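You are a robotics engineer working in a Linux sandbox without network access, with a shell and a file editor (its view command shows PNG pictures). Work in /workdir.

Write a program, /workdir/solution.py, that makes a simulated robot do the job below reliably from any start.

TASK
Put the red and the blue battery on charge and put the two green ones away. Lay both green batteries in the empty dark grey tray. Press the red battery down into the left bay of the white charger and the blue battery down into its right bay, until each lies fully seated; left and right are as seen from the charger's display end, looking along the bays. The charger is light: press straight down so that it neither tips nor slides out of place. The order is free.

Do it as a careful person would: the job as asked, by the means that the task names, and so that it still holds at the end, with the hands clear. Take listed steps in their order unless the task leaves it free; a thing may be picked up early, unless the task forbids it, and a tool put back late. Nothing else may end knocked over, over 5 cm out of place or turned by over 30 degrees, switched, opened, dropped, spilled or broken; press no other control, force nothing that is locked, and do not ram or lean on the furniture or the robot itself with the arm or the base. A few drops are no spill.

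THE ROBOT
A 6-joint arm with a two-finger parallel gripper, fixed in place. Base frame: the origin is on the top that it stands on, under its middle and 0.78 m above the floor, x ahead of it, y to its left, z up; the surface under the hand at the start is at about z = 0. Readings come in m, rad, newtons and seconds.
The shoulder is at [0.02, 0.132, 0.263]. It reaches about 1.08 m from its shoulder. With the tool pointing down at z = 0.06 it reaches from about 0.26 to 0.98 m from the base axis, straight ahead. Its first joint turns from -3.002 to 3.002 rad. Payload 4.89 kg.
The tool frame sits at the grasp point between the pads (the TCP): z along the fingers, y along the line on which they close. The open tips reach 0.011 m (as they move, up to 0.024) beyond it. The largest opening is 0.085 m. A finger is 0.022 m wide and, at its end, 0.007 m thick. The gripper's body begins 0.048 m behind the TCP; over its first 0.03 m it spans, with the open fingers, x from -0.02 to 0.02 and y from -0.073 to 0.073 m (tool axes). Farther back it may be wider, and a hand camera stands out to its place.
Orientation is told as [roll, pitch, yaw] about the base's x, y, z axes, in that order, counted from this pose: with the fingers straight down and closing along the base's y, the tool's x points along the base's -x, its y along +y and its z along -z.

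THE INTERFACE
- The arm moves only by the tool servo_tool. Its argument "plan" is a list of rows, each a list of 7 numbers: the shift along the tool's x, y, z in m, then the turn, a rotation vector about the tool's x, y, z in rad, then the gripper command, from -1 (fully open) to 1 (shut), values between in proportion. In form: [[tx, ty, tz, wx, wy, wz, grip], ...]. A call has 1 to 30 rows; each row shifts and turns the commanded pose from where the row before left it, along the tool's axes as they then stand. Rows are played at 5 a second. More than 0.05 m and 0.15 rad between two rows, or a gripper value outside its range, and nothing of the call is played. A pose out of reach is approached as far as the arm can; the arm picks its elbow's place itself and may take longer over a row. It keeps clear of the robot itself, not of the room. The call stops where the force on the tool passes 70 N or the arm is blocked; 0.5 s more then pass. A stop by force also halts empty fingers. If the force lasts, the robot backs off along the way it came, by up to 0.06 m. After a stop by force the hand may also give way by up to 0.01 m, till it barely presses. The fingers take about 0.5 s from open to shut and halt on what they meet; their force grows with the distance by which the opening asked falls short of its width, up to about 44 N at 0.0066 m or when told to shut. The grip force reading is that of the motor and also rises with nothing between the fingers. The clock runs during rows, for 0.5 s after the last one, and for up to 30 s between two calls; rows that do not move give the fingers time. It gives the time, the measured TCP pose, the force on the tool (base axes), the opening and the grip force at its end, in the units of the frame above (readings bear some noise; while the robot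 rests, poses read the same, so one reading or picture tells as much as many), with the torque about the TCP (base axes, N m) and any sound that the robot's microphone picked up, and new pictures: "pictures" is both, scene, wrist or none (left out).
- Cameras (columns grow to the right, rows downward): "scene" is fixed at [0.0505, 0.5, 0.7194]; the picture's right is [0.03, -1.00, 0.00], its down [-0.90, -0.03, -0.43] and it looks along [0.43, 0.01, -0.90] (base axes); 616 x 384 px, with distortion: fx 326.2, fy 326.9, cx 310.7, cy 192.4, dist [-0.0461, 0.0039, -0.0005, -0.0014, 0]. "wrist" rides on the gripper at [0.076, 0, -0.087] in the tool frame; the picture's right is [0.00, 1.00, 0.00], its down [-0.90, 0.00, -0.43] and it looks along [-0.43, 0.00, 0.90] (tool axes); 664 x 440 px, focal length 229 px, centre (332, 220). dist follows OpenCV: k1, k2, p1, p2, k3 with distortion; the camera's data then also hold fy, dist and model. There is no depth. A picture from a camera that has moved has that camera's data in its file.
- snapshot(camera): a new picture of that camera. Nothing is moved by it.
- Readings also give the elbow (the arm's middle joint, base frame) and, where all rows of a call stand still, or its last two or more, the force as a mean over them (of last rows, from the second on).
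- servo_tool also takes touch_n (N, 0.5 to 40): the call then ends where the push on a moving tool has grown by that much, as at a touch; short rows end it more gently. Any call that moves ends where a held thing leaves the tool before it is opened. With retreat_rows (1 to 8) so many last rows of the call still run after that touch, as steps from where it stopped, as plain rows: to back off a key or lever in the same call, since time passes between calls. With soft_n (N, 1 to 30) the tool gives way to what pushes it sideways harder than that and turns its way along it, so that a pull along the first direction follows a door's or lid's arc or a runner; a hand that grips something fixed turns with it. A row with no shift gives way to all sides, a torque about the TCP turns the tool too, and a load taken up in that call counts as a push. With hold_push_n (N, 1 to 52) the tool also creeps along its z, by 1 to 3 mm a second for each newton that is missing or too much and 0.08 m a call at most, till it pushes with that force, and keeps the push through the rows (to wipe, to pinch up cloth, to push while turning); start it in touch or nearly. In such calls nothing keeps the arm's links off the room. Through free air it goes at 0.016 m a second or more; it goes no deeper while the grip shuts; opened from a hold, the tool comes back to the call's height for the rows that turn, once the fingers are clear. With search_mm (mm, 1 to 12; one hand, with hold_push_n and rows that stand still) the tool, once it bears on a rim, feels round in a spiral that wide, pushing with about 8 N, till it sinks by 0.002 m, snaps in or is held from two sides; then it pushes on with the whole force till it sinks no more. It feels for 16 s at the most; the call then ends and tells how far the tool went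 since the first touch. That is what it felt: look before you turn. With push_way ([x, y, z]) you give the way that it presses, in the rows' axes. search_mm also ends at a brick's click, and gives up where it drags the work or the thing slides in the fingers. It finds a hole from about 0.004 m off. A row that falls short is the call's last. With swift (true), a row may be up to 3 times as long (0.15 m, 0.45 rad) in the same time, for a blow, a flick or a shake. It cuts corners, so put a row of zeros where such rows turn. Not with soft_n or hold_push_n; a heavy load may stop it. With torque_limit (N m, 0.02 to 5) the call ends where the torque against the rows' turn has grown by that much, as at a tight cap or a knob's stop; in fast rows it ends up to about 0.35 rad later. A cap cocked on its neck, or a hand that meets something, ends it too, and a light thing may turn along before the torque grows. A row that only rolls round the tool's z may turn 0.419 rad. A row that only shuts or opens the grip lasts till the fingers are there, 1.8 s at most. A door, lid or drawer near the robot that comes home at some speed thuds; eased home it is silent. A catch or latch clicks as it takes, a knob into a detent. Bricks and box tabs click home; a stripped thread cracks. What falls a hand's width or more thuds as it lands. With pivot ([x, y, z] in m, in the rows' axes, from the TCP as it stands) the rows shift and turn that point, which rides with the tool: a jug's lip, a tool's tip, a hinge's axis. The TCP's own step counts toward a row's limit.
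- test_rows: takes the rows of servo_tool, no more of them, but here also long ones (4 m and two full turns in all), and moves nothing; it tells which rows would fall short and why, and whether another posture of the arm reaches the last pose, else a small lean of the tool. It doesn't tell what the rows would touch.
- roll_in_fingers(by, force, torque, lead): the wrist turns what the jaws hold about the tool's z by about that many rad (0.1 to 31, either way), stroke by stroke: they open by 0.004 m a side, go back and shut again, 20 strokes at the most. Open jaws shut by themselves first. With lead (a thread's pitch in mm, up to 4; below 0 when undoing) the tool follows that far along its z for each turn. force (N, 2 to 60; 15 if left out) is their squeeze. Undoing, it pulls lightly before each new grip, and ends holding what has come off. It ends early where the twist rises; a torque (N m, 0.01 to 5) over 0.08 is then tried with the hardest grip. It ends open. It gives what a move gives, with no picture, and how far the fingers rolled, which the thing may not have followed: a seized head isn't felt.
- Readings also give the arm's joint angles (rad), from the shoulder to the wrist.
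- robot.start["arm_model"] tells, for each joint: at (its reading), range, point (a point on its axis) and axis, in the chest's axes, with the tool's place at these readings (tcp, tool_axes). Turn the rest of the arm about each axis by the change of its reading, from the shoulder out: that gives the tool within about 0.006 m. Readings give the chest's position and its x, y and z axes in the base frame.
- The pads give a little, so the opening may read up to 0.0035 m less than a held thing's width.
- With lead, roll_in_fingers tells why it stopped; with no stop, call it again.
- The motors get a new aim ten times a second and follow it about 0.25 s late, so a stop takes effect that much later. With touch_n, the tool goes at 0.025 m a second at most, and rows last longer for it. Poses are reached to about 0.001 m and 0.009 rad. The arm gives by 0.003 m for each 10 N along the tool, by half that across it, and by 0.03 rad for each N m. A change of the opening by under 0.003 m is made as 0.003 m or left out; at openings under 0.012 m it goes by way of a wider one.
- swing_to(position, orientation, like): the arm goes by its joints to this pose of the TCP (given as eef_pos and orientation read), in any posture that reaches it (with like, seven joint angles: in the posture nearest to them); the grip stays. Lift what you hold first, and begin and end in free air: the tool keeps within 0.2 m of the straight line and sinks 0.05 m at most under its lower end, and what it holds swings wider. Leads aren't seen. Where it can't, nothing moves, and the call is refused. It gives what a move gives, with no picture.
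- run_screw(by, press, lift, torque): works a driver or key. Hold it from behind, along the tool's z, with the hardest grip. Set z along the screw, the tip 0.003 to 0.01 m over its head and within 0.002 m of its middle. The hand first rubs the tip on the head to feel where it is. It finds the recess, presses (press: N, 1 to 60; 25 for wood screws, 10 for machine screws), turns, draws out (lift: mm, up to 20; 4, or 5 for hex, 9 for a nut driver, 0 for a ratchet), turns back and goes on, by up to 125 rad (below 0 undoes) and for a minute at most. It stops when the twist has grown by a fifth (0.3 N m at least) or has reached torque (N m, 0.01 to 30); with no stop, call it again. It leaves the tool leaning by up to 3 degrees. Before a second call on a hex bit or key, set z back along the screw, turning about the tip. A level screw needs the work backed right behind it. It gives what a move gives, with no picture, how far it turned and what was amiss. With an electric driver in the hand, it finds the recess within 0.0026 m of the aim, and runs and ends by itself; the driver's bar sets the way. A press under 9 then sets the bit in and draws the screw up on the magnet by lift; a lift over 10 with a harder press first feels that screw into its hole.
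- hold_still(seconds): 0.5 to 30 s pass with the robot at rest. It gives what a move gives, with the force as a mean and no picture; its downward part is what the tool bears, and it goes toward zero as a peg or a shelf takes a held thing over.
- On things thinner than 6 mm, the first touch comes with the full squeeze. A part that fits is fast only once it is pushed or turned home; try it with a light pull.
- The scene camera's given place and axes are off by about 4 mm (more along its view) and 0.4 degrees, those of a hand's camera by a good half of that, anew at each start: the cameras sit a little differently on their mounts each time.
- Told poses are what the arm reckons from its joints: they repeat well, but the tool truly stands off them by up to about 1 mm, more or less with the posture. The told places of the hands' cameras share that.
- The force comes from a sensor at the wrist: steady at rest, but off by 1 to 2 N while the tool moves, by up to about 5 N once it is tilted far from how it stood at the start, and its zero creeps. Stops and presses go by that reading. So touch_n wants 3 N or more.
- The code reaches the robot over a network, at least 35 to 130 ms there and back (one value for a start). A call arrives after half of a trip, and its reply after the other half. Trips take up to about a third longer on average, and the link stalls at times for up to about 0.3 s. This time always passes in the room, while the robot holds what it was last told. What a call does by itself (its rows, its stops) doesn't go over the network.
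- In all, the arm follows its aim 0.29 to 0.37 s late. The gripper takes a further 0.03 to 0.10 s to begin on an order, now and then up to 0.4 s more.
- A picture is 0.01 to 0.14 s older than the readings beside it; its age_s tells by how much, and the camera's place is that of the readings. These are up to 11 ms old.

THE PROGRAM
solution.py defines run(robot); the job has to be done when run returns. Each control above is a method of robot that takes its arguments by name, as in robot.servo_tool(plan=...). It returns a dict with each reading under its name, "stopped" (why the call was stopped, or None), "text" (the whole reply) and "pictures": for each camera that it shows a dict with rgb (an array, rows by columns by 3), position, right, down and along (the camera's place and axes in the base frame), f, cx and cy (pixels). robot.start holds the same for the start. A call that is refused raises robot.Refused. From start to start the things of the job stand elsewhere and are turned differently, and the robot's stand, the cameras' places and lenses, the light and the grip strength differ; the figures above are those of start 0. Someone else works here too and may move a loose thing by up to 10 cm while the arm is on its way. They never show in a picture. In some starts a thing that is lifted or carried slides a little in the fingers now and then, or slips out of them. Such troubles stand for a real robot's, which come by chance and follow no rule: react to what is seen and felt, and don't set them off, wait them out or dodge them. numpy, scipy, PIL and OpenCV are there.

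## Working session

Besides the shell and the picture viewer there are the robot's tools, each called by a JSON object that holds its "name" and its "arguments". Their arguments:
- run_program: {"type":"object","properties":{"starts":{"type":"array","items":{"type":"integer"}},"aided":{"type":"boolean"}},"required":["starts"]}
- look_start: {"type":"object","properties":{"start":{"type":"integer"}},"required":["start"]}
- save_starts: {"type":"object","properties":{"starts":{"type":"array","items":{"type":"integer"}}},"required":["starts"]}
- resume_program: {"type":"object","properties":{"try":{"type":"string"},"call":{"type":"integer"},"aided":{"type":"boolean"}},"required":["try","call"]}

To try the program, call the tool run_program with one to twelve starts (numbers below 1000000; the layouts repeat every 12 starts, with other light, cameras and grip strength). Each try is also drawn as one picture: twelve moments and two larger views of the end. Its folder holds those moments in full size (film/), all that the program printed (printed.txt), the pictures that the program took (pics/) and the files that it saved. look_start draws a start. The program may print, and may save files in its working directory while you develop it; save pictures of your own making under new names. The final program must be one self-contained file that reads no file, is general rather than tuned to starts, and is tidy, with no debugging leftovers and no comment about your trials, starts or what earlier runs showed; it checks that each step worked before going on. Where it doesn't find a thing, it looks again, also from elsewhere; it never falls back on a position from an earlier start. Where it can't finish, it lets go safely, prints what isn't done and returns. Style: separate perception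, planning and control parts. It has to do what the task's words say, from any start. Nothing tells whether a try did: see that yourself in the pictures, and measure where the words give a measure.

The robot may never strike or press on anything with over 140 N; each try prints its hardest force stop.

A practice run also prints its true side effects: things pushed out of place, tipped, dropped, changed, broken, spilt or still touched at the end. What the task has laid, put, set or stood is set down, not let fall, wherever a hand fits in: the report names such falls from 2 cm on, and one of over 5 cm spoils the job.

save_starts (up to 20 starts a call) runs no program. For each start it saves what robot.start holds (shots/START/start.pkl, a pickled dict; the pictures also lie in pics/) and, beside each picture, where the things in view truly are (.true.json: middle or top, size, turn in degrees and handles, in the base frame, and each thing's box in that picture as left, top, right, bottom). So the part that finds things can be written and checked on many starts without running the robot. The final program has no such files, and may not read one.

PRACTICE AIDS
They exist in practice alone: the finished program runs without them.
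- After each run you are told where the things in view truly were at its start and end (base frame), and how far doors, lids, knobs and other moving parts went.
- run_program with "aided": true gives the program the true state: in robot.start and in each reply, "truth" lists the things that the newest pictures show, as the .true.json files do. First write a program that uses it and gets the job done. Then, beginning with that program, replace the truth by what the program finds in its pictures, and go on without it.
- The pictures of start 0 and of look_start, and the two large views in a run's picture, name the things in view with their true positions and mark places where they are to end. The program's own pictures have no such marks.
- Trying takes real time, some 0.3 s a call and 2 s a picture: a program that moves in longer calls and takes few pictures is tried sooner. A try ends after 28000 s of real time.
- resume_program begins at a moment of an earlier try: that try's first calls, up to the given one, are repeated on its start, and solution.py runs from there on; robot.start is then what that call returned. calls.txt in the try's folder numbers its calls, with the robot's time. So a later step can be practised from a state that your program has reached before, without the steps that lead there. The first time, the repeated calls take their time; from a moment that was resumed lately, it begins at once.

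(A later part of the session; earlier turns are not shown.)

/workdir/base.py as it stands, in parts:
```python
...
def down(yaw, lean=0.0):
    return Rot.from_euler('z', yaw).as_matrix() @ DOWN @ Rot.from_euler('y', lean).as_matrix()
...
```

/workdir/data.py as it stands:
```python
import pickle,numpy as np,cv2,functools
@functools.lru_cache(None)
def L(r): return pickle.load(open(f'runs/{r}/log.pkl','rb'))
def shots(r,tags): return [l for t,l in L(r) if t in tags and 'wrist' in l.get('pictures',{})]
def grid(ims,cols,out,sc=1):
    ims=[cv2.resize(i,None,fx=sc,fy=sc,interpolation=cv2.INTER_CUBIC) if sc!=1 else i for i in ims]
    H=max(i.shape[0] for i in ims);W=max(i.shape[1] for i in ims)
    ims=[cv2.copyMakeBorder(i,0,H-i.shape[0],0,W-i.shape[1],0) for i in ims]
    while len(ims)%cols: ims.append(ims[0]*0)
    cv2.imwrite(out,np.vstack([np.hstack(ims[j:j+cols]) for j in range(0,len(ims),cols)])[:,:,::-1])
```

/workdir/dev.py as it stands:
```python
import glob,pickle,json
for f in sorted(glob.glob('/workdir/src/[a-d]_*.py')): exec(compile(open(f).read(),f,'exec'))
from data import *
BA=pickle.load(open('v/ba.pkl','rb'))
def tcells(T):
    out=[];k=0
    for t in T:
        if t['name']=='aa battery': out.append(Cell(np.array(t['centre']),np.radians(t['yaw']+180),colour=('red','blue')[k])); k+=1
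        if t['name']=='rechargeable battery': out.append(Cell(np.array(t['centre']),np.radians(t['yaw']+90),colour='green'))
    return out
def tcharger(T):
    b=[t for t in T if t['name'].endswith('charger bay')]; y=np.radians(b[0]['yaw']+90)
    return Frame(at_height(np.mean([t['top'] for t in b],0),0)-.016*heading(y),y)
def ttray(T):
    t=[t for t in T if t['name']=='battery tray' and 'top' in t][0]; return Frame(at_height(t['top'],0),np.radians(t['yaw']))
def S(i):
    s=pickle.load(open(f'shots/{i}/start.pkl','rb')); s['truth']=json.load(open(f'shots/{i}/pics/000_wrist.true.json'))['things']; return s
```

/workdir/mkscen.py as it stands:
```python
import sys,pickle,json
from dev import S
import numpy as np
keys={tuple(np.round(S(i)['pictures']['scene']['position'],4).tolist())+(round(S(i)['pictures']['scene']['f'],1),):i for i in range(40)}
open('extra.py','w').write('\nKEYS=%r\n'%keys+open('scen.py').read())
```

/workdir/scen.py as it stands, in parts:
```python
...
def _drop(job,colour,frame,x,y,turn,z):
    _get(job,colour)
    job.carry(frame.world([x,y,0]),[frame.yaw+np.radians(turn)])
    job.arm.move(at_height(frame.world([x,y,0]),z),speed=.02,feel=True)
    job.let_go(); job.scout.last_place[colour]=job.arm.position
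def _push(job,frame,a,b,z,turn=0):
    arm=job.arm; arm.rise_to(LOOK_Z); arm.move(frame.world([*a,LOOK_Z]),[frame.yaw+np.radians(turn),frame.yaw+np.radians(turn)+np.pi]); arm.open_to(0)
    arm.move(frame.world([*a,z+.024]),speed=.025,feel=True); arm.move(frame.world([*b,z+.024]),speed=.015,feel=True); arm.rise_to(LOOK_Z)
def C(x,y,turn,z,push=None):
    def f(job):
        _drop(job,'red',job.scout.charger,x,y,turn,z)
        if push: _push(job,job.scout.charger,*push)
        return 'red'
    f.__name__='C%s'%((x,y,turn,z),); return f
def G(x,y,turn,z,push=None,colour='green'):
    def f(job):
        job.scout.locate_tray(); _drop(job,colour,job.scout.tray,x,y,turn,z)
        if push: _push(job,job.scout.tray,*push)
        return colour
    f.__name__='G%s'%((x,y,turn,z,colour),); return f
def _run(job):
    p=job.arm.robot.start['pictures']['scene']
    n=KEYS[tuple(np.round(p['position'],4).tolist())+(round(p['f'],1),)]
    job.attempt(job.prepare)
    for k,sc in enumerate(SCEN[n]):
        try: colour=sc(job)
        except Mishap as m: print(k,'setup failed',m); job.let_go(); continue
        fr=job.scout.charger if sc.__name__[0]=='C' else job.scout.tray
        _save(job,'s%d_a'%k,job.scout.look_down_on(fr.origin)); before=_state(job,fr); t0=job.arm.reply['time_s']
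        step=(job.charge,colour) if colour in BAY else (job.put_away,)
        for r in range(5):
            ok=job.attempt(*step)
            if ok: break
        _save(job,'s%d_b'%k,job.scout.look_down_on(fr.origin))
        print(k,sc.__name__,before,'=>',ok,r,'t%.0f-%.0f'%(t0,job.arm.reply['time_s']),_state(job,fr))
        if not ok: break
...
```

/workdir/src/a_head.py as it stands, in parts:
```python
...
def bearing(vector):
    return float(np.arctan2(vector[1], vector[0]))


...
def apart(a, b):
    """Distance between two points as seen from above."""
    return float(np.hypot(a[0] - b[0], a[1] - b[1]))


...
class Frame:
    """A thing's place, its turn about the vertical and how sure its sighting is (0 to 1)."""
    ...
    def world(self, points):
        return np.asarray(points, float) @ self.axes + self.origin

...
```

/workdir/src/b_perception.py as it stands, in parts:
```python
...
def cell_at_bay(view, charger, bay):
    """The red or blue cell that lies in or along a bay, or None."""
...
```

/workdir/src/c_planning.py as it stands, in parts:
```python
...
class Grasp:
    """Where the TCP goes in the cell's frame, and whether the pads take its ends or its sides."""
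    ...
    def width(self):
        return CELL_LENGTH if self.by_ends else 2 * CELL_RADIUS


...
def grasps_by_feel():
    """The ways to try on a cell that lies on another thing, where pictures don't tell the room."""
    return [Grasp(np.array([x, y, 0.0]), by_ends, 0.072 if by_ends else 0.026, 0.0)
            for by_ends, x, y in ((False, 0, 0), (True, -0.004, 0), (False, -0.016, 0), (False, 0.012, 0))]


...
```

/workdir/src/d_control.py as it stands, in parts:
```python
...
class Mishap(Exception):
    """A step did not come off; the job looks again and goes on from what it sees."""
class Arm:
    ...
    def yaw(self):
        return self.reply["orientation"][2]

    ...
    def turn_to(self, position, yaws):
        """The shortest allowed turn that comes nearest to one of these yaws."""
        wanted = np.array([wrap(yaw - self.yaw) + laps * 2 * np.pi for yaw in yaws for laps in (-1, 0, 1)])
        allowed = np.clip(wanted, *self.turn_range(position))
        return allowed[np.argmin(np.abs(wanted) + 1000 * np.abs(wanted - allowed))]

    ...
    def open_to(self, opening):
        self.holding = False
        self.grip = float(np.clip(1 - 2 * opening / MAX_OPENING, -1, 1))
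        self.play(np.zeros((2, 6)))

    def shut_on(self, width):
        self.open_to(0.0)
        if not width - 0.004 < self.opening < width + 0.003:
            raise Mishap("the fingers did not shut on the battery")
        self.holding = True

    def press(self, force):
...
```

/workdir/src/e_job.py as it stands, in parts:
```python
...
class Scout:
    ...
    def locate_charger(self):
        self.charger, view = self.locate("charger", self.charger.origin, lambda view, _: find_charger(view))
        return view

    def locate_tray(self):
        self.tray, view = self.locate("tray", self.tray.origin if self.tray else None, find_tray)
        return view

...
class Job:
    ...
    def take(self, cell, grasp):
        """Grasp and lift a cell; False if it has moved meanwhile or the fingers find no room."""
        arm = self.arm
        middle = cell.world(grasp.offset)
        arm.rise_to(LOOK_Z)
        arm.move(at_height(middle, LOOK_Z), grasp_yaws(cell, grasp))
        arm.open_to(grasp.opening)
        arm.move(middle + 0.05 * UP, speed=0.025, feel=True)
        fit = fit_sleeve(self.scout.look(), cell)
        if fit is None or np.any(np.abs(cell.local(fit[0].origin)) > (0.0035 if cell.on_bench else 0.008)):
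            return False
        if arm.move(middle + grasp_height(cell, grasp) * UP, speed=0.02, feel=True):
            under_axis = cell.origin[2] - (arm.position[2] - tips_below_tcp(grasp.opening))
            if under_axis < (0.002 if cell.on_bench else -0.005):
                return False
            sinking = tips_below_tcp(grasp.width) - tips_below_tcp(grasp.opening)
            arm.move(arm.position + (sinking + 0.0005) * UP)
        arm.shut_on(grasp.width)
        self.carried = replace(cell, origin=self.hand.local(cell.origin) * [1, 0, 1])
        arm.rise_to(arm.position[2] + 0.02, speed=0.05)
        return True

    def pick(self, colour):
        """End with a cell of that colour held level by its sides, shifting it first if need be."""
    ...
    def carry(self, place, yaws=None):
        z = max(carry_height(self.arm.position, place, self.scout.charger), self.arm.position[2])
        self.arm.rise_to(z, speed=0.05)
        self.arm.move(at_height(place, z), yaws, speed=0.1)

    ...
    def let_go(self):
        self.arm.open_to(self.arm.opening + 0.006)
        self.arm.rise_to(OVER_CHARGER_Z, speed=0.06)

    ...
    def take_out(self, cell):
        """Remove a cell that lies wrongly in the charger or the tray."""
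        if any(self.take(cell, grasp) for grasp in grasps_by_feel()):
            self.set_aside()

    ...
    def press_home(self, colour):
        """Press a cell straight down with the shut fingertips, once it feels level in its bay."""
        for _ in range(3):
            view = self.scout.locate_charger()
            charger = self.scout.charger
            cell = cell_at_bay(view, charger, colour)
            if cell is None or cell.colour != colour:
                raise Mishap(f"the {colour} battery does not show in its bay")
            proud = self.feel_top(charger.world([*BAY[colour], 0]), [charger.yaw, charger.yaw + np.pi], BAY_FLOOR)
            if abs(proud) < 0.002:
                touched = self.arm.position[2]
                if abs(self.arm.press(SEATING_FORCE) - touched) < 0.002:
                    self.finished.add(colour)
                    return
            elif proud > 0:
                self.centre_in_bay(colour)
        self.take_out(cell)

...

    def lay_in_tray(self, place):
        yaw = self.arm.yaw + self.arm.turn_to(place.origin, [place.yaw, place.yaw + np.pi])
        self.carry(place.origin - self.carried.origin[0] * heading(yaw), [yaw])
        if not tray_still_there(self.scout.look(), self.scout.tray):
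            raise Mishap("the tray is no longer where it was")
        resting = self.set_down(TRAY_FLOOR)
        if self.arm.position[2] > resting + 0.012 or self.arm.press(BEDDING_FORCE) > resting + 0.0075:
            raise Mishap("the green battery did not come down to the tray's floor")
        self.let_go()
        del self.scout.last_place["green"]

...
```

{"name": "run_program", "arguments": {"starts": [0,1,2,5], "aided": true}}

```text
start 0: the program ran to its end; ended at 370 s after 281 calls; force stops 0; side effects: none; picture: runs/016_start0/film.png
truly, at the start (base frame, m): rechargeable battery middle [-0.001, 0.833, 0.007], turned -30.0 degrees; battery tray top [0.185, 0.85, 0.003], turned -90.0 degrees; rechargeable battery middle [0.018, 0.667, 0.007], turned -105.0 degrees; aa battery middle [0.143, 0.729, 0.007], turned 160.0 degrees; left charger bay top [0.286, 0.748, 0.02], turned -90.0 degrees; aa battery middle [0.166, 0.629, 0.007], turned -40.0 degrees; right charger bay top [0.286, 0.712, 0.02], turned -90.0 degrees; copy key middle [0.35, 0.193, 0.036], slid to -0.0 (shut 0.0, open 0.002); back-up dock middle [0.375, 0.215, 0.017], turned -101.0 degrees; test key middle [0.201, 0.19, 0.043], slid to -0.0 (shut 0.0, open 0.002); cable tester middle [0.222, 0.195, 0.02], turned -77.0 degrees; cassette lid middle [0.255, 0.38, 0.052], turned to 0.0 degrees (shut 0.0, open 95.0); tape forward key middle [0.169, 0.335, 0.053], slid to -0.0 (shut 0.0, open 0.003); cassette recorder middle [0.27, 0.38, 0.025], turned -90.0 degrees; dock lead middle [0.466, 0.197, 0.007]; tape stop key middle [0.169, 0.365, 0.053], slid to -0.0 (shut 0.0, open 0.003)
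truly, at the end (base frame, m): rechargeable battery middle [-0.001, 0.833, 0.007], turned -30.0 degrees; battery tray top [0.185, 0.85, 0.003], turned -90.0 degrees; rechargeable battery middle [0.018, 0.667, 0.007], turned -105.0 degrees; aa battery middle [0.285, 0.746, 0.027], turned 0.0 degrees; left charger bay top [0.286, 0.747, 0.02], turned -91.0 degrees; aa battery middle [0.166, 0.629, 0.007], turned -40.0 degrees; right charger bay top [0.285, 0.711, 0.02], turned -91.0 degrees; battery charger middle [0.27, 0.729, 0.014], turned -91.0 degrees; battery tray middle [0.185, 0.85, 0.007], turned -90.0 degrees; drums cassette middle [0.242, 0.585, 0.005], turned -99.0 degrees; demo cassette middle [0.155, 0.54, 0.005], turned -77.0 degrees; choir cassette middle [0.325, 0.518, 0.005], turned -69.0 degrees; charger lead middle [0.375, 0.921, 0.003]; tape rewind key middle [0.169, 0.425, 0.053], slid to -0.0 (shut 0.0, open 0.003); tape play key middle [0.169, 0.395, 0.053], slid to -0.0 (shut 0.0, open 0.003); cassette lid middle [0.255, 0.38, 0.052], turned to 0.0 degrees (shut 0.0, open 95.0)
truly, parts that move: copy key slides from 0 (shut) to 2 (open) mm: -0 at the start, -0 to -0 on the way, -0 at the end; test key slides from 0 (shut) to 2 (open) mm: -0 at the start, -0 to -0 on the way, -0 at the end; cassette lid turns from 0 (shut) to 95 (open) degrees: 0 at the start, 0 to 0 on the way, 0 at the end; tape forward key slides from 0 (shut) to 3 (open) mm: -0 at the start, -0 to -0 on the way, -0 at the end; tape stop key slides from 0 (shut) to 3 (open) mm: -0 at the start, -0 to -0 on the way, -0 at the end; tape rewind key slides from 0 (shut) to 3 (open) mm: -0 at the start, -0 to -0 on the way, -0 at the end; tape play key slides from 0 (shut) to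 3 (open) mm: -0 at the start, -0 to -0 on the way, -0 at the end; studio mains switch turns from -14 (shut) to 14 (open) degrees: 14 at the start, 14 to 14 on the way, 14 at the end
0 C(0.02, 0.018, 0, 0.057) a(20,18,31;-1) => True 1 t72-134 a(16,17,27;0)
  setup: the fingers did not shut on the battery
  setup: the fingers did not shut on the battery
  setup: the fingers did not shut on the battery
1 C(0.012, 0.018, 0, 0.057) a(16,17,27;-1) => True 0 t194-201 a(16,17,27;-1)
  setup: the fingers did not shut on the battery
  setup: the fingers did not shut on the battery
  setup: the fingers did not shut on the battery
2 C(0.016, -0.018, 0, 0.057) a(16,19,27;-1) => True 0 t257-265 a(16,19,27;-1)
  setup: the fingers did not shut on the battery
3 C(0.016, 0.018, 180, 0.057) a(15,16,27;-178) => True 1 t338-370 a(15,16,27;-179)

start 1: the program ran to its end; ended at 351 s after 279 calls; force stops 0; side effects: none; picture: runs/016_start1/film.png
truly, at the start (base frame, m): rechargeable battery middle [0.542, 0.574, 0.007], turned -138.0 degrees; battery tray top [0.732, 0.47, 0.003], turned -135.0 degrees; rechargeable battery middle [0.473, 0.514, 0.007], turned 76.0 degrees; aa battery middle [0.64, 0.425, 0.007], turned -71.0 degrees; left charger bay top [0.731, 0.327, 0.02], turned -135.0 degrees; aa battery middle [0.545, 0.337, 0.007], turned -25.0 degrees; right charger bay top [0.706, 0.301, 0.02], turned -135.0 degrees; tape rewind key middle [0.42, 0.181, 0.053], slid to -0.0 (shut 0.0, open 0.003); tape play key middle [0.399, 0.16, 0.053], slid to -0.0 (shut 0.0, open 0.003); cassette lid middle [0.449, 0.088, 0.052], turned to 0.0 degrees (shut 0.0, open 95.0); tape stop key middle [0.378, 0.139, 0.053], slid to -0.0 (shut 0.0, open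 0.003); tape forward key middle [0.356, 0.117, 0.053], slid to -0.0 (shut 0.0, open 0.003); cassette recorder middle [0.46, 0.078, 0.025], turned -135.0 degrees; demo cassette middle [0.491, 0.272, 0.005], turned -122.0 degrees; drums cassette middle [0.585, 0.243, 0.005], turned -144.0 degrees; choir cassette middle [0.596, 0.136, 0.005], turned -114.0 degrees
truly, at the end (base frame, m): rechargeable battery middle [0.542, 0.574, 0.007], turned -138.0 degrees; battery tray top [0.732, 0.47, 0.003], turned -135.0 degrees; rechargeable battery middle [0.473, 0.514, 0.007], turned 76.0 degrees; aa battery middle [0.729, 0.326, 0.027], turned 136.0 degrees; left charger bay top [0.73, 0.325, 0.02], turned -134.0 degrees; aa battery middle [0.545, 0.337, 0.007], turned -25.0 degrees; right charger bay top [0.704, 0.3, 0.02], turned -134.0 degrees; battery charger middle [0.706, 0.324, 0.014], turned -134.0 degrees; studio mains switch middle [0.909, 0.378, 0.03], turned to 14.0 degrees (shut -14.0, open 14.0); drums cassette middle [0.585, 0.243, 0.005], turned -144.0 degrees; charger lead middle [0.916, 0.386, 0.003]; battery tray middle [0.732, 0.47, 0.007], turned -135.0 degrees; choir cassette middle [0.596, 0.136, 0.005], turned -114.0 degrees; red memory stick middle [0.66, 0.048, 0.004], turned -127.0 degrees; demo cassette middle [0.491, 0.272, 0.005], turned -122.0 degrees; black memory stick middle [0.64, 0.011, 0.004], turned -140.0 degrees
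truly, parts that move: tape rewind key slides from 0 (shut) to 3 (open) mm: -0 at the start, -0 to -0 on the way, -0 at the end; tape play key slides from 0 (shut) to 3 (open) mm: -0 at the start, -0 to -0 on the way, -0 at the end; cassette lid turns from 0 (shut) to 95 (open) degrees: 0 at the start, 0 to 0 on the way, 0 at the end; tape stop key slides from 0 (shut) to 3 (open) mm: -0 at the start, -0 to -0 on the way, -0 at the end; tape forward key slides from 0 (shut) to 3 (open) mm: -0 at the start, -0 to -0 on the way, -0 at the end; studio mains switch turns from -14 (shut) to 14 (open) degrees: 14 at the start, 14 to 14 on the way, 14 at the end; top pedestal drawer slides from 0 (shut) to 455 (open) mm: 0 at the start, 0 to 0 on the way, 0 at the end
0 C(-0.03, 0.018, 0, 0.068) a(-39,14,27;-1) => True 1 t74-166 a(17,17,27;1)
  setup: the fingers did not shut on the battery
  setup: the fingers did not shut on the battery
  setup: the fingers did not shut on the battery
1 C(-0.01, 0.018, 0, 0.068) a(16,19,27;0) => True 0 t221-228 a(16,19,27;0)
  setup: the fingers did not shut on the battery
  setup: the fingers did not shut on the battery
  setup: the fingers did not shut on the battery
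2 C(-0.055, 0.018, 0, 0.068) a(16,18,27;0) => True 0 t283-290 a(16,18,27;0)
  setup: the fingers did not shut on the battery
  setup: the fingers did not shut on the battery
  setup: the fingers did not shut on the battery
3 C(0.003, 0.018, 0, 0.068) a(16,19,27;0) => True 0 t344-351 a(16,19,27;0)

start 2: the program ran to its end; ended at 320 s after 241 calls; force stops 0; side effects: none; picture: runs/016_start2/film.png
truly, at the start (base frame, m): rechargeable battery middle [0.511, 0.639, 0.007], turned 25.0 degrees; battery tray top [0.732, 0.47, 0.003], turned -135.0 degrees; rechargeable battery middle [0.474, 0.494, 0.007], turned -141.0 degrees; aa battery middle [0.597, 0.423, 0.007], turned -162.0 degrees; left charger bay top [0.731, 0.327, 0.02], turned -135.0 degrees; aa battery middle [0.512, 0.363, 0.007], turned 161.0 degrees; right charger bay top [0.706, 0.301, 0.02], turned -135.0 degrees; tape rewind key middle [0.42, 0.181, 0.053], slid to -0.0 (shut 0.0, open 0.003); demo cassette middle [0.491, 0.272, 0.005], turned -122.0 degrees; tape play key middle [0.399, 0.16, 0.053], slid to -0.0 (shut 0.0, open 0.003); tape stop key middle [0.378, 0.139, 0.053], slid to -0.0 (shut 0.0, open 0.003); drums cassette middle [0.585, 0.243, 0.005], turned -144.0 degrees; tape forward key middle [0.356, 0.117, 0.053], slid to -0.0 (shut 0.0, open 0.003); cassette lid middle [0.449, 0.088, 0.052], turned to 0.0 degrees (shut 0.0, open 95.0); battery charger middle [0.707, 0.325, 0.014], turned -135.0 degrees; cassette recorder middle [0.46, 0.078, 0.025], turned -135.0 degrees
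truly, at the end (base frame, m): rechargeable battery middle [0.511, 0.639, 0.007], turned 25.0 degrees; battery tray top [0.732, 0.47, 0.003], turned -135.0 degrees; rechargeable battery middle [0.474, 0.494, 0.007], turned -141.0 degrees; aa battery middle [0.727, 0.323, 0.027], turned 135.0 degrees; left charger bay top [0.728, 0.323, 0.02], turned -135.0 degrees; aa battery middle [0.512, 0.363, 0.007], turned 161.0 degrees; right charger bay top [0.703, 0.298, 0.02], turned -135.0 degrees; battery charger middle [0.704, 0.322, 0.014], turned -135.0 degrees; battery tray middle [0.732, 0.47, 0.007], turned -135.0 degrees; studio mains switch middle [0.909, 0.378, 0.03], turned to 14.0 degrees (shut -14.0, open 14.0); charger lead middle [0.915, 0.385, 0.003]; drums cassette middle [0.585, 0.243, 0.005], turned -144.0 degrees; demo cassette middle [0.491, 0.272, 0.005], turned -122.0 degrees; choir cassette middle [0.596, 0.136, 0.005], turned -114.0 degrees; red memory stick middle [0.66, 0.048, 0.004], turned -127.0 degrees; tape rewind key middle [0.42, 0.181, 0.053], slid to -0.0 (shut 0.0, open 0.003)
truly, parts that move: tape rewind key slides from 0 (shut) to 3 (open) mm: -0 at the start, -0 to -0 on the way, -0 at the end; tape play key slides from 0 (shut) to 3 (open) mm: -0 at the start, -0 to -0 on the way, -0 at the end; tape stop key slides from 0 (shut) to 3 (open) mm: -0 at the start, -0 to -0 on the way, -0 at the end; tape forward key slides from 0 (shut) to 3 (open) mm: -0 at the start, -0 to -0 on the way, -0 at the end; cassette lid turns from 0 (shut) to 95 (open) degrees: 0 at the start, 0 to 0 on the way, 0 at the end; studio mains switch turns from -14 (shut) to 14 (open) degrees: 14 at the start, 14 to 14 on the way, 14 at the end; top pedestal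 drawer slides from 0 (shut) to 455 (open) mm: 0 at the start, 0 to 0 on the way, 0 at the end
0 C(0.016, 0, 90, 0.06) a(17,-0,35;90) => True 1 t69-174 a(15,18,27;-0)
  setup: the fingers did not shut on the battery
  setup: the fingers did not shut on the battery
  setup: the fingers did not shut on the battery
1 C(0.016, 0, 0, 0.06) a(15,15,27;-0) => True 0 t232-239 a(15,15,27;-0)
  setup: the fingers did not shut on the battery
  setup: the fingers did not shut on the battery
  setup: the fingers did not shut on the battery
2 C(-0.08, 0, 90, 0.028) a(15,16,27;-0) => True 0 t313-320 a(15,16,27;-0)

start 5: the program ran to its end; ended at 501 s after 324 calls; force stops 0; side effects: cell on the floor; picture: runs/016_start5/film.png
truly, at the start (base frame, m): rechargeable battery middle [0.011, 0.837, 0.007], turned 1.0 degrees; battery tray top [0.185, 0.85, 0.003], turned -90.0 degrees; rechargeable battery middle [0.02, 0.7, 0.007], turned -90.0 degrees; aa battery middle [0.155, 0.759, 0.007], turned 80.0 degrees; left charger bay top [0.286, 0.748, 0.02], turned -90.0 degrees; aa battery middle [0.153, 0.681, 0.007], turned -14.0 degrees; right charger bay top [0.286, 0.712, 0.02], turned -90.0 degrees; tape rewind key middle [0.169, 0.425, 0.053], slid to -0.0 (shut 0.0, open 0.003); tape play key middle [0.169, 0.395, 0.053], slid to -0.0 (shut 0.0, open 0.003); tape stop key middle [0.169, 0.365, 0.053], slid to -0.0 (shut 0.0, open 0.003); cassette lid middle [0.255, 0.38, 0.052], turned to 0.0 degrees (shut 0.0, open 95.0); tape forward key middle [0.169, 0.335, 0.053], slid to -0.0 (shut 0.0, open 0.003); cassette recorder middle [0.27, 0.38, 0.025], turned -90.0 degrees; demo cassette middle [0.155, 0.54, 0.005], turned -77.0 degrees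; choir cassette middle [0.325, 0.518, 0.005], turned -69.0 degrees; drums cassette middle [0.242, 0.585, 0.005], turned -99.0 degrees
truly, at the end (base frame, m): rechargeable battery middle [0.188, 0.826, 0.01], turned 90.0 degrees; battery tray top [0.185, 0.85, 0.003], turned -90.0 degrees; aa battery middle [0.155, 0.759, 0.007], turned 80.0 degrees; aa battery middle [0.153, 0.681, 0.007], turned -14.0 degrees; battery tray middle [0.185, 0.85, 0.007], turned -90.0 degrees; battery charger middle [0.27, 0.73, 0.014], turned -90.0 degrees; studio mains switch middle [0.376, 0.91, 0.03], turned to 14.0 degrees (shut -14.0, open 14.0); charger lead middle [0.375, 0.922, 0.003]; drums cassette middle [0.242, 0.585, 0.005], turned -99.0 degrees; demo cassette middle [0.155, 0.54, 0.005], turned -77.0 degrees; tape rewind key middle [0.169, 0.425, 0.053], slid to -0.0 (shut 0.0, open 0.003); tape play key middle [0.169, 0.395, 0.053], slid to -0.0 (shut 0.0, open 0.003)
truly, parts that move: tape rewind key slides from 0 (shut) to 3 (open) mm: -0 at the start, -0 to -0 on the way, -0 at the end; tape play key slides from 0 (shut) to 3 (open) mm: -0 at the start, -0 to -0 on the way, -0 at the end; tape stop key slides from 0 (shut) to 3 (open) mm: -0 at the start, -0 to -0 on the way, -0 at the end; cassette lid turns from 0 (shut) to 95 (open) degrees: 0 at the start, 0 to 0 on the way, 0 at the end; tape forward key slides from 0 (shut) to 3 (open) mm: -0 at the start, -0 to -0 on the way, -0 at the end; studio mains switch turns from -14 (shut) to 14 (open) degrees: 14 at the start, 14 to 14 on the way, 14 at the end
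Setback: the green battery was not found.
Setback: the green battery was not found.
Setback: the green battery was not found.
Setback: the green battery was not found.
Setback: the green battery was not found.
0 G(0.05, 0, 90, 0.056, 'green') a(-91,31,7;171) => False 4 t81-501 r(-24,-1,10;91) a(-91,31,7;171)
```

```bash
cd /workdir && ls runs | tr '\n' ' '; cat > q.py <<'EOF'
from dev import *
import os
for d in sorted(glob.glob('runs/*')):
    r=d[5:]
    if not os.path.exists(d+'/log.pkl'): continue
    try: log=L(r)
    except Exception as e: continue
    for k,(t,l) in enumerate(log):
        if 'left the tool' in (l.get('stopped') or ''):
            print(r,k,t,l['time_s'],l['eef_pos'],l['stopped'][:40],'| prev',[(log[j][1]['time_s'],log[j][1]['eef_pos'][2]) for j in range(k-3,k)])
    L.cache_clear()
EOF
python3 q.py; python3 - <<'EOF'
import cv2,sys
sys.path.insert(0,'/workdir')
from data import grid
ims=[cv2.imread(f'/workdir/runs/016_start{s}/s0_a.jpg')[:,:,::-1] for s in (0,1,2,5)]
grid(ims,2,'/workdir/v/sc1.png')
EOF
```

```text
002_start0 003_start0 004_start8 005_start0 005_start1 005_start10 005_start11 005_start2 005_start3 005_start4 005_start5 005_start6 005_start7 005_start8 005_start9 007_start6 008_start6 009_start6 010_start6 011_start6 012_start6 013_start6 014_start1 014_start3 014_start4 014_start6 015_start0 015_start10 015_start11 015_start2 015_start5 015_start7 015_start8 015_start9 016_start0 016_start1 016_start2 016_start5 005_start10 57 trayhover 97.3 [0.6463, 0.5258, 0.0621] stopped in row 8: the held thing left th | prev [(92.8, 0.0268), (94.0, 0.027), (95.3, 0.0679)]
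005_start4 26 lift 58.5 [0.5359, 0.3282, 0.0582] stopped in row 3: the held thing left th | prev [(54.2, 0.0499), (56.2, 0.0324), (57.5, 0.0326)]
005_start6 43 trayhover 86.0 [0.6169, 0.509, 0.0636] stopped in row 6: the held thing left th | prev [(81.7, 0.0267), (82.9, 0.0268), (84.2, 0.0675)]
005_start8 57 trayhover 97.8 [0.1408, 0.7509, 0.0623] stopped in row 7: the held thing left th | prev [(93.5, 0.027), (94.6, 0.0269), (95.9, 0.0682)]
007_start6 114 put_away/carry 186.0 [0.6807, 0.4192, 0.0523] stopped in row 11: the held thing left t | prev [(180.7, 0.0258), (181.9, 0.0455), (182.8, 0.0524)]
014_start3 213 put_away/pick/take 307.2 [0.6493, 0.603, 0.0458] stopped in row 3: the held thing left th | prev [(302.2, 0.0572), (304.5, 0.0257), (305.8, 0.0257)]
```

View /workdir/v/sc1.png

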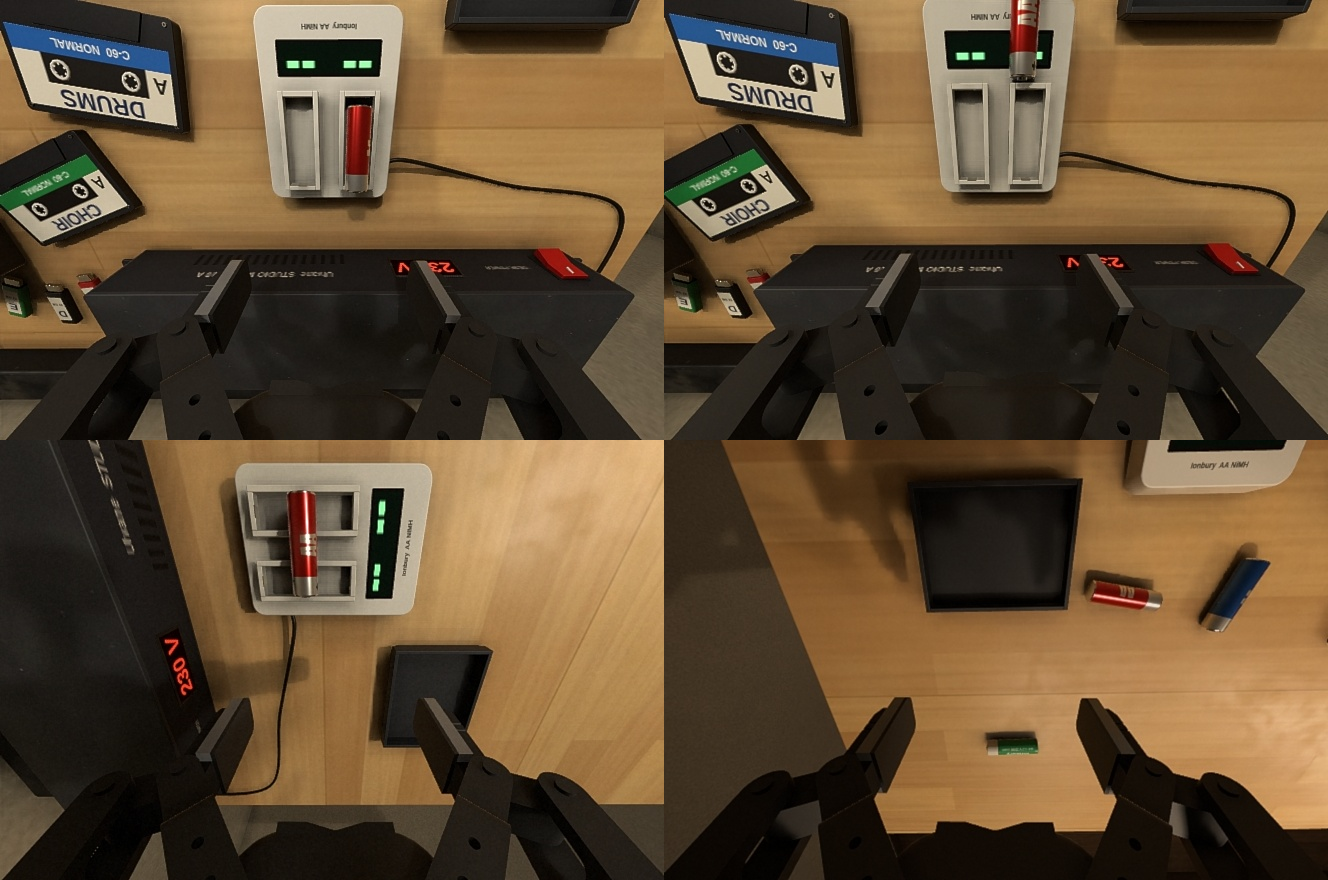

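```bash
cd /workdir && cat > q.py <<'EOF'
from dev import *
np.set_printoptions(precision=3,suppress=True)
def T(l):
    t=l.get('truth') or []
    return t['things'] if isinstance(t,dict) else t
for r,k in [('005_start10',57),('005_start4',26),('005_start6',43),('005_start8',57),('007_start6',114),('014_start3',213)]:
    log=L(r); a,b=log[k-1][1],log[k][1]
    print(r,'from',a['eef_pos'],round(np.degrees(a['orientation'][2])),'to',b['eef_pos'],round(np.degrees(b['orientation'][2])),'dir',round(np.degrees(bearing(np.subtract(b['eef_pos'],a['eef_pos'])))),'dt',round(b['time_s']-a['time_s'],1))
    n=0
    for t,l in log[k:]:
        if l.get('pictures') and T(l):
            print('    ',l['time_s'],[(c.colour[0],c.origin.round(3).tolist(),round(np.degrees(c.yaw))) for c in tcells(T(l))]); n+=1
            if n>1: break
EOF
python3 q.py; sed -n '/> charge/,$p' runs/016_start1/trace.txt | grep -v '#' | head -30 | cut -c1-200
```

```text
005_start10 from [0.4815, 0.5739, 0.0679] -102 to [0.6463, 0.5258, 0.0621] -67 dir -16 dt 2.0
     97.3 [('g', [0.776, 0.513, 0.01], 135), ('g', [0.633, 0.542, 0.007], 102), ('r', [0.768, 0.362, 0.027], 315), ('b', [0.741, 0.337, 0.027], 315)]
     99.0 [('g', [0.776, 0.513, 0.01], 135), ('g', [0.644, 0.545, 0.007], 102), ('r', [0.768, 0.362, 0.027], 315), ('b', [0.741, 0.337, 0.027], 315)]
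005_start4 from [0.536, 0.3287, 0.0326] 137 to [0.5359, 0.3282, 0.0582] 137 dir -101 dt 1.0
     65.8 [('g', [0.498, 0.56, 0.007], -66), ('g', [0.45, 0.508, 0.007], -9), ('r', [0.731, 0.325, 0.031], 314), ('b', [0.536, 0.329, 0.007], 137)]
     68.7 [('g', [0.498, 0.56, 0.007], -66), ('g', [0.45, 0.508, 0.007], -9), ('r', [0.731, 0.325, 0.031], 314), ('b', [0.536, 0.329, 0.007], 137)]
005_start6 from [0.5062, 0.582, 0.0675] -32 to [0.6169, 0.509, 0.0636] -39 dir -33 dt 1.8
     86.0 [('g', [0.581, 0.55, 0.007], 144), ('g', [0.472, 0.467, 0.007], 107), ('r', [0.697, 0.291, 0.027], 315), ('b', [0.672, 0.267, 0.027], 315)]
     88.6 [('g', [0.581, 0.55, 0.007], 144), ('g', [0.472, 0.467, 0.007], 107), ('r', [0.697, 0.291, 0.027], 315), ('b', [0.672, 0.267, 0.027], 315)]
005_start8 from [0.0171, 0.6572, 0.0682] 27 to [0.1408, 0.7509, 0.0623] 7 dir 37 dt 1.9
     97.8 [('g', [0.183, 0.815, 0.01], 180), ('g', [0.106, 0.724, 0.007], 18), ('r', [0.286, 0.699, 0.027], 0), ('b', [0.286, 0.664, 0.027], 0)]
     99.1 [('g', [0.183, 0.815, 0.01], 180), ('g', [0.106, 0.724, 0.007], 18), ('r', [0.286, 0.699, 0.027], 0), ('b', [0.286, 0.664, 0.027], 0)]
007_start6 from [0.4707, 0.4673, 0.0524] -74 to [0.6807, 0.4192, 0.0523] -45 dir -13 dt 3.2
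     193.5 [('g', [0.505, 0.582, 0.007], -32), ('g', [0.681, 0.416, 0.01], 133), ('r', [0.696, 0.293, 0.027], 315), ('b', [0.67, 0.265, 0.027], 315)]
     194.7 [('g', [0.505, 0.582, 0.007], -32), ('g', [0.681, 0.416, 0.01], 133), ('r', [0.696, 0.293, 0.027], 315), ('b', [0.67, 0.265, 0.027], 315)]
014_start3 from [0.6493, 0.6031, 0.0257] 114 to [0.6493, 0.603, 0.0458] 114 dir -90 dt 1.4
     314.9 [('g', [0.648, 0.603, 0.007], -66), ('g', [0.755, 0.49, 0.01], 135), ('r', [0.767, 0.364, 0.027], 315), ('b', [0.74, 0.336, 0.027], 315)]
     315.8 [('g', [0.648, 0.603, 0.007], -66), ('g', [0.755, 0.49, 0.01], 135), ('r', [0.767, 0.364, 0.027], 315), ('b', [0.74, 0.336, 0.027], 315)]
> charge (red)
 > locate_charger ()
 < locate_charger view
 > pick (red)
  > locate_cell (red)
  < locate_cell (red([0.6862 0.3637 0.0262] -47 L0.70), view)
  > take (red([0.6862 0.3637 0.0262] -47 L0.70), Grasp(offset=array([0., 0., 0.]), by_ends=False, opening=0.026, merit=0.0))
  < take True
  > set_aside ()
   > carry ([0.6424 0.3754 0.    ])
   > carry ([0.5904 0.4308 0.    ])
   > set_down (0.0000)
   < set_down 0.0251
   > let_go ()
  > locate_cell (red)
  < locate_cell (red([0.5921 0.4305 0.0073] -47 L1.00), view)
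  > take (red([0.5921 0.4305 0.0073] -47 L1.00), Grasp(offset=array([0., 0., 0.]), by_ends=False, opening=0.0285, merit=0.00428))
  < take True
 > lay_in_bay (red)
  > carry ([ 0.6548  0.4087 -0.    ], (-0.7862))
  > carry ([ 0.7334  0.33   -0.    ])
  > way_to_bay (red)
  < way_to_bay [-0.0036 -0.0038  0.    ]
  > way_to_bay (red)
  < way_to_bay [-0.0001  0.0007  0.    ]
  > way_to_bay (red)
  < way_to_bay [-0.0002  0.0003  0.    ]
  > let_go ()
 > press_home (red)
  > locate_charger ()
```

```bash
cd /workdir && python3 - <<'EOF'
import re
def sub(f,a,b):
    s=open(f).read(); assert s.count(a)==1,(f,a,s.count(a)); open(f,'w').write(s.replace(a,b))
sub('src/d_control.py','''    def shut_on(self, width):
        self.open_to(0.0)
        if not width - 0.004 < self.opening < width + 0.003:
            raise Mishap("the fingers did not shut on the battery")
        self.holding = True
''','''    def shut_on(self, width):
        """Shut the fingers; returns whether they hold something of that width."""
        self.open_to(0.0)
        self.holding = width - 0.004 < self.opening < width + 0.003
        return self.holding
''')
sub('src/e_job.py','''        arm.shut_on(grasp.width)
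''','''        if not arm.shut_on(grasp.width):
            self.let_go()
            return False
''')
sub('src/e_job.py','False if it has moved meanwhile or the fingers find no room.','False if it has moved meanwhile or the fingers get no hold.')
sub('src/e_job.py','''        if any(self.take(cell, grasp) for grasp in grasps_by_feel()):
''','''        grasps = sorted(grasps_by_feel(), key=lambda grasp: not grasp.by_ends)
        if any(self.take(cell, grasp) for grasp in grasps):
''')
sub('src/c_planning.py','''    return [Grasp(np.array([x, y, 0.0]), by_ends, 0.072 if by_ends else 0.026, 0.0)
            for by_ends, x, y in ((False, 0, 0), (True, -0.004, 0), (False, -0.016, 0), (False, 0.012, 0))]
''','''    return [Grasp(np.array([shift, 0.0, 0.0]), by_ends, 0.068 if by_ends else 0.026, 0.0)
            for by_ends, shift in ((False, 0), (True, 0), (False, -0.016), (False, 0.012))]
''')
sub('src/e_job.py','''        view = self.scout.locate_charger()
        cell = cell_at_bay(view, self.scout.charger, colour)
        if cell and cell.colour == colour and''','''        try:
            view = self.scout.locate_charger()
        except Mishap:
            if colour not in self.finished:
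                self.pick(colour)  # a cell that has slipped may hide the charger's display
            raise
        cell = cell_at_bay(view, self.scout.charger, colour)
        if cell and cell.colour == colour and''')
sub('src/e_job.py','''    def lay_in_tray(self, place):
        yaw = self.arm.yaw + self.arm.turn_to(place.origin, [place.yaw, place.yaw + np.pi])
''','''    def lay_in_tray(self, place):
        """Carry the held cell end first over the rim, so that it can't roll off it, and set it down."""
        yaw = self.arm.yaw + self.arm.turn_to(place.origin, [place.yaw, place.yaw + np.pi])
        entries = place.world([[-0.07, 0, 0], [0.07, 0, 0]])
        self.carry(min(entries, key=lambda entry: apart(entry, self.arm.position)), [yaw])
''')
s=open('scen.py').read()
s=s.replace("job.scout.locate_tray(); _drop(job,colour,job.scout.tray,x,y,turn,z)\n        if push: _push(job,job.scout.tray,*push)","job.scout.locate_tray(); _drop(job,colour,_tf(job),x,y,turn,z)\n        if push: _push(job,_tf(job),*push)")
s=s.replace("else job.scout.tray\n","else _tf(job)\n").replace("def C(","def _tf(job): return Frame(job.scout.tray.origin,job.scout.charger.yaw)\ndef C(")
s=s[:s.index('SCEN={')]+'''SCEN={
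 0:[C(.012,.018,0,.057),C(.016,-.018,0,.057),C(-.027,0,90,.05),C(.016,.026,10,.062)],
 1:[C(-.01,.018,0,.068),C(-.055,.018,0,.068),C(.003,.018,0,.068),C(-.02,.018,0,.068)],
 2:[C(.016,0,0,.06),C(-.08,0,90,.028,((-.105,0),(-.0765,0),.003,90)),C(-.085,0,0,.028,((-.13,0),(-.112,0),.003,90)),C(-.03,-.145,30,.045)],
 5:[G(-.037,0,0,.056),G(0,.02,90,.056),G(-.02,0,0,.056),G(0,-.05,0,.056),G(-.038,0,90,.056)],
}
'''
open('scen.py','w').write(s)
EOF
python3 mkscen.py && sh build.sh dev extra.py
```

```text
1249 solution.py
```

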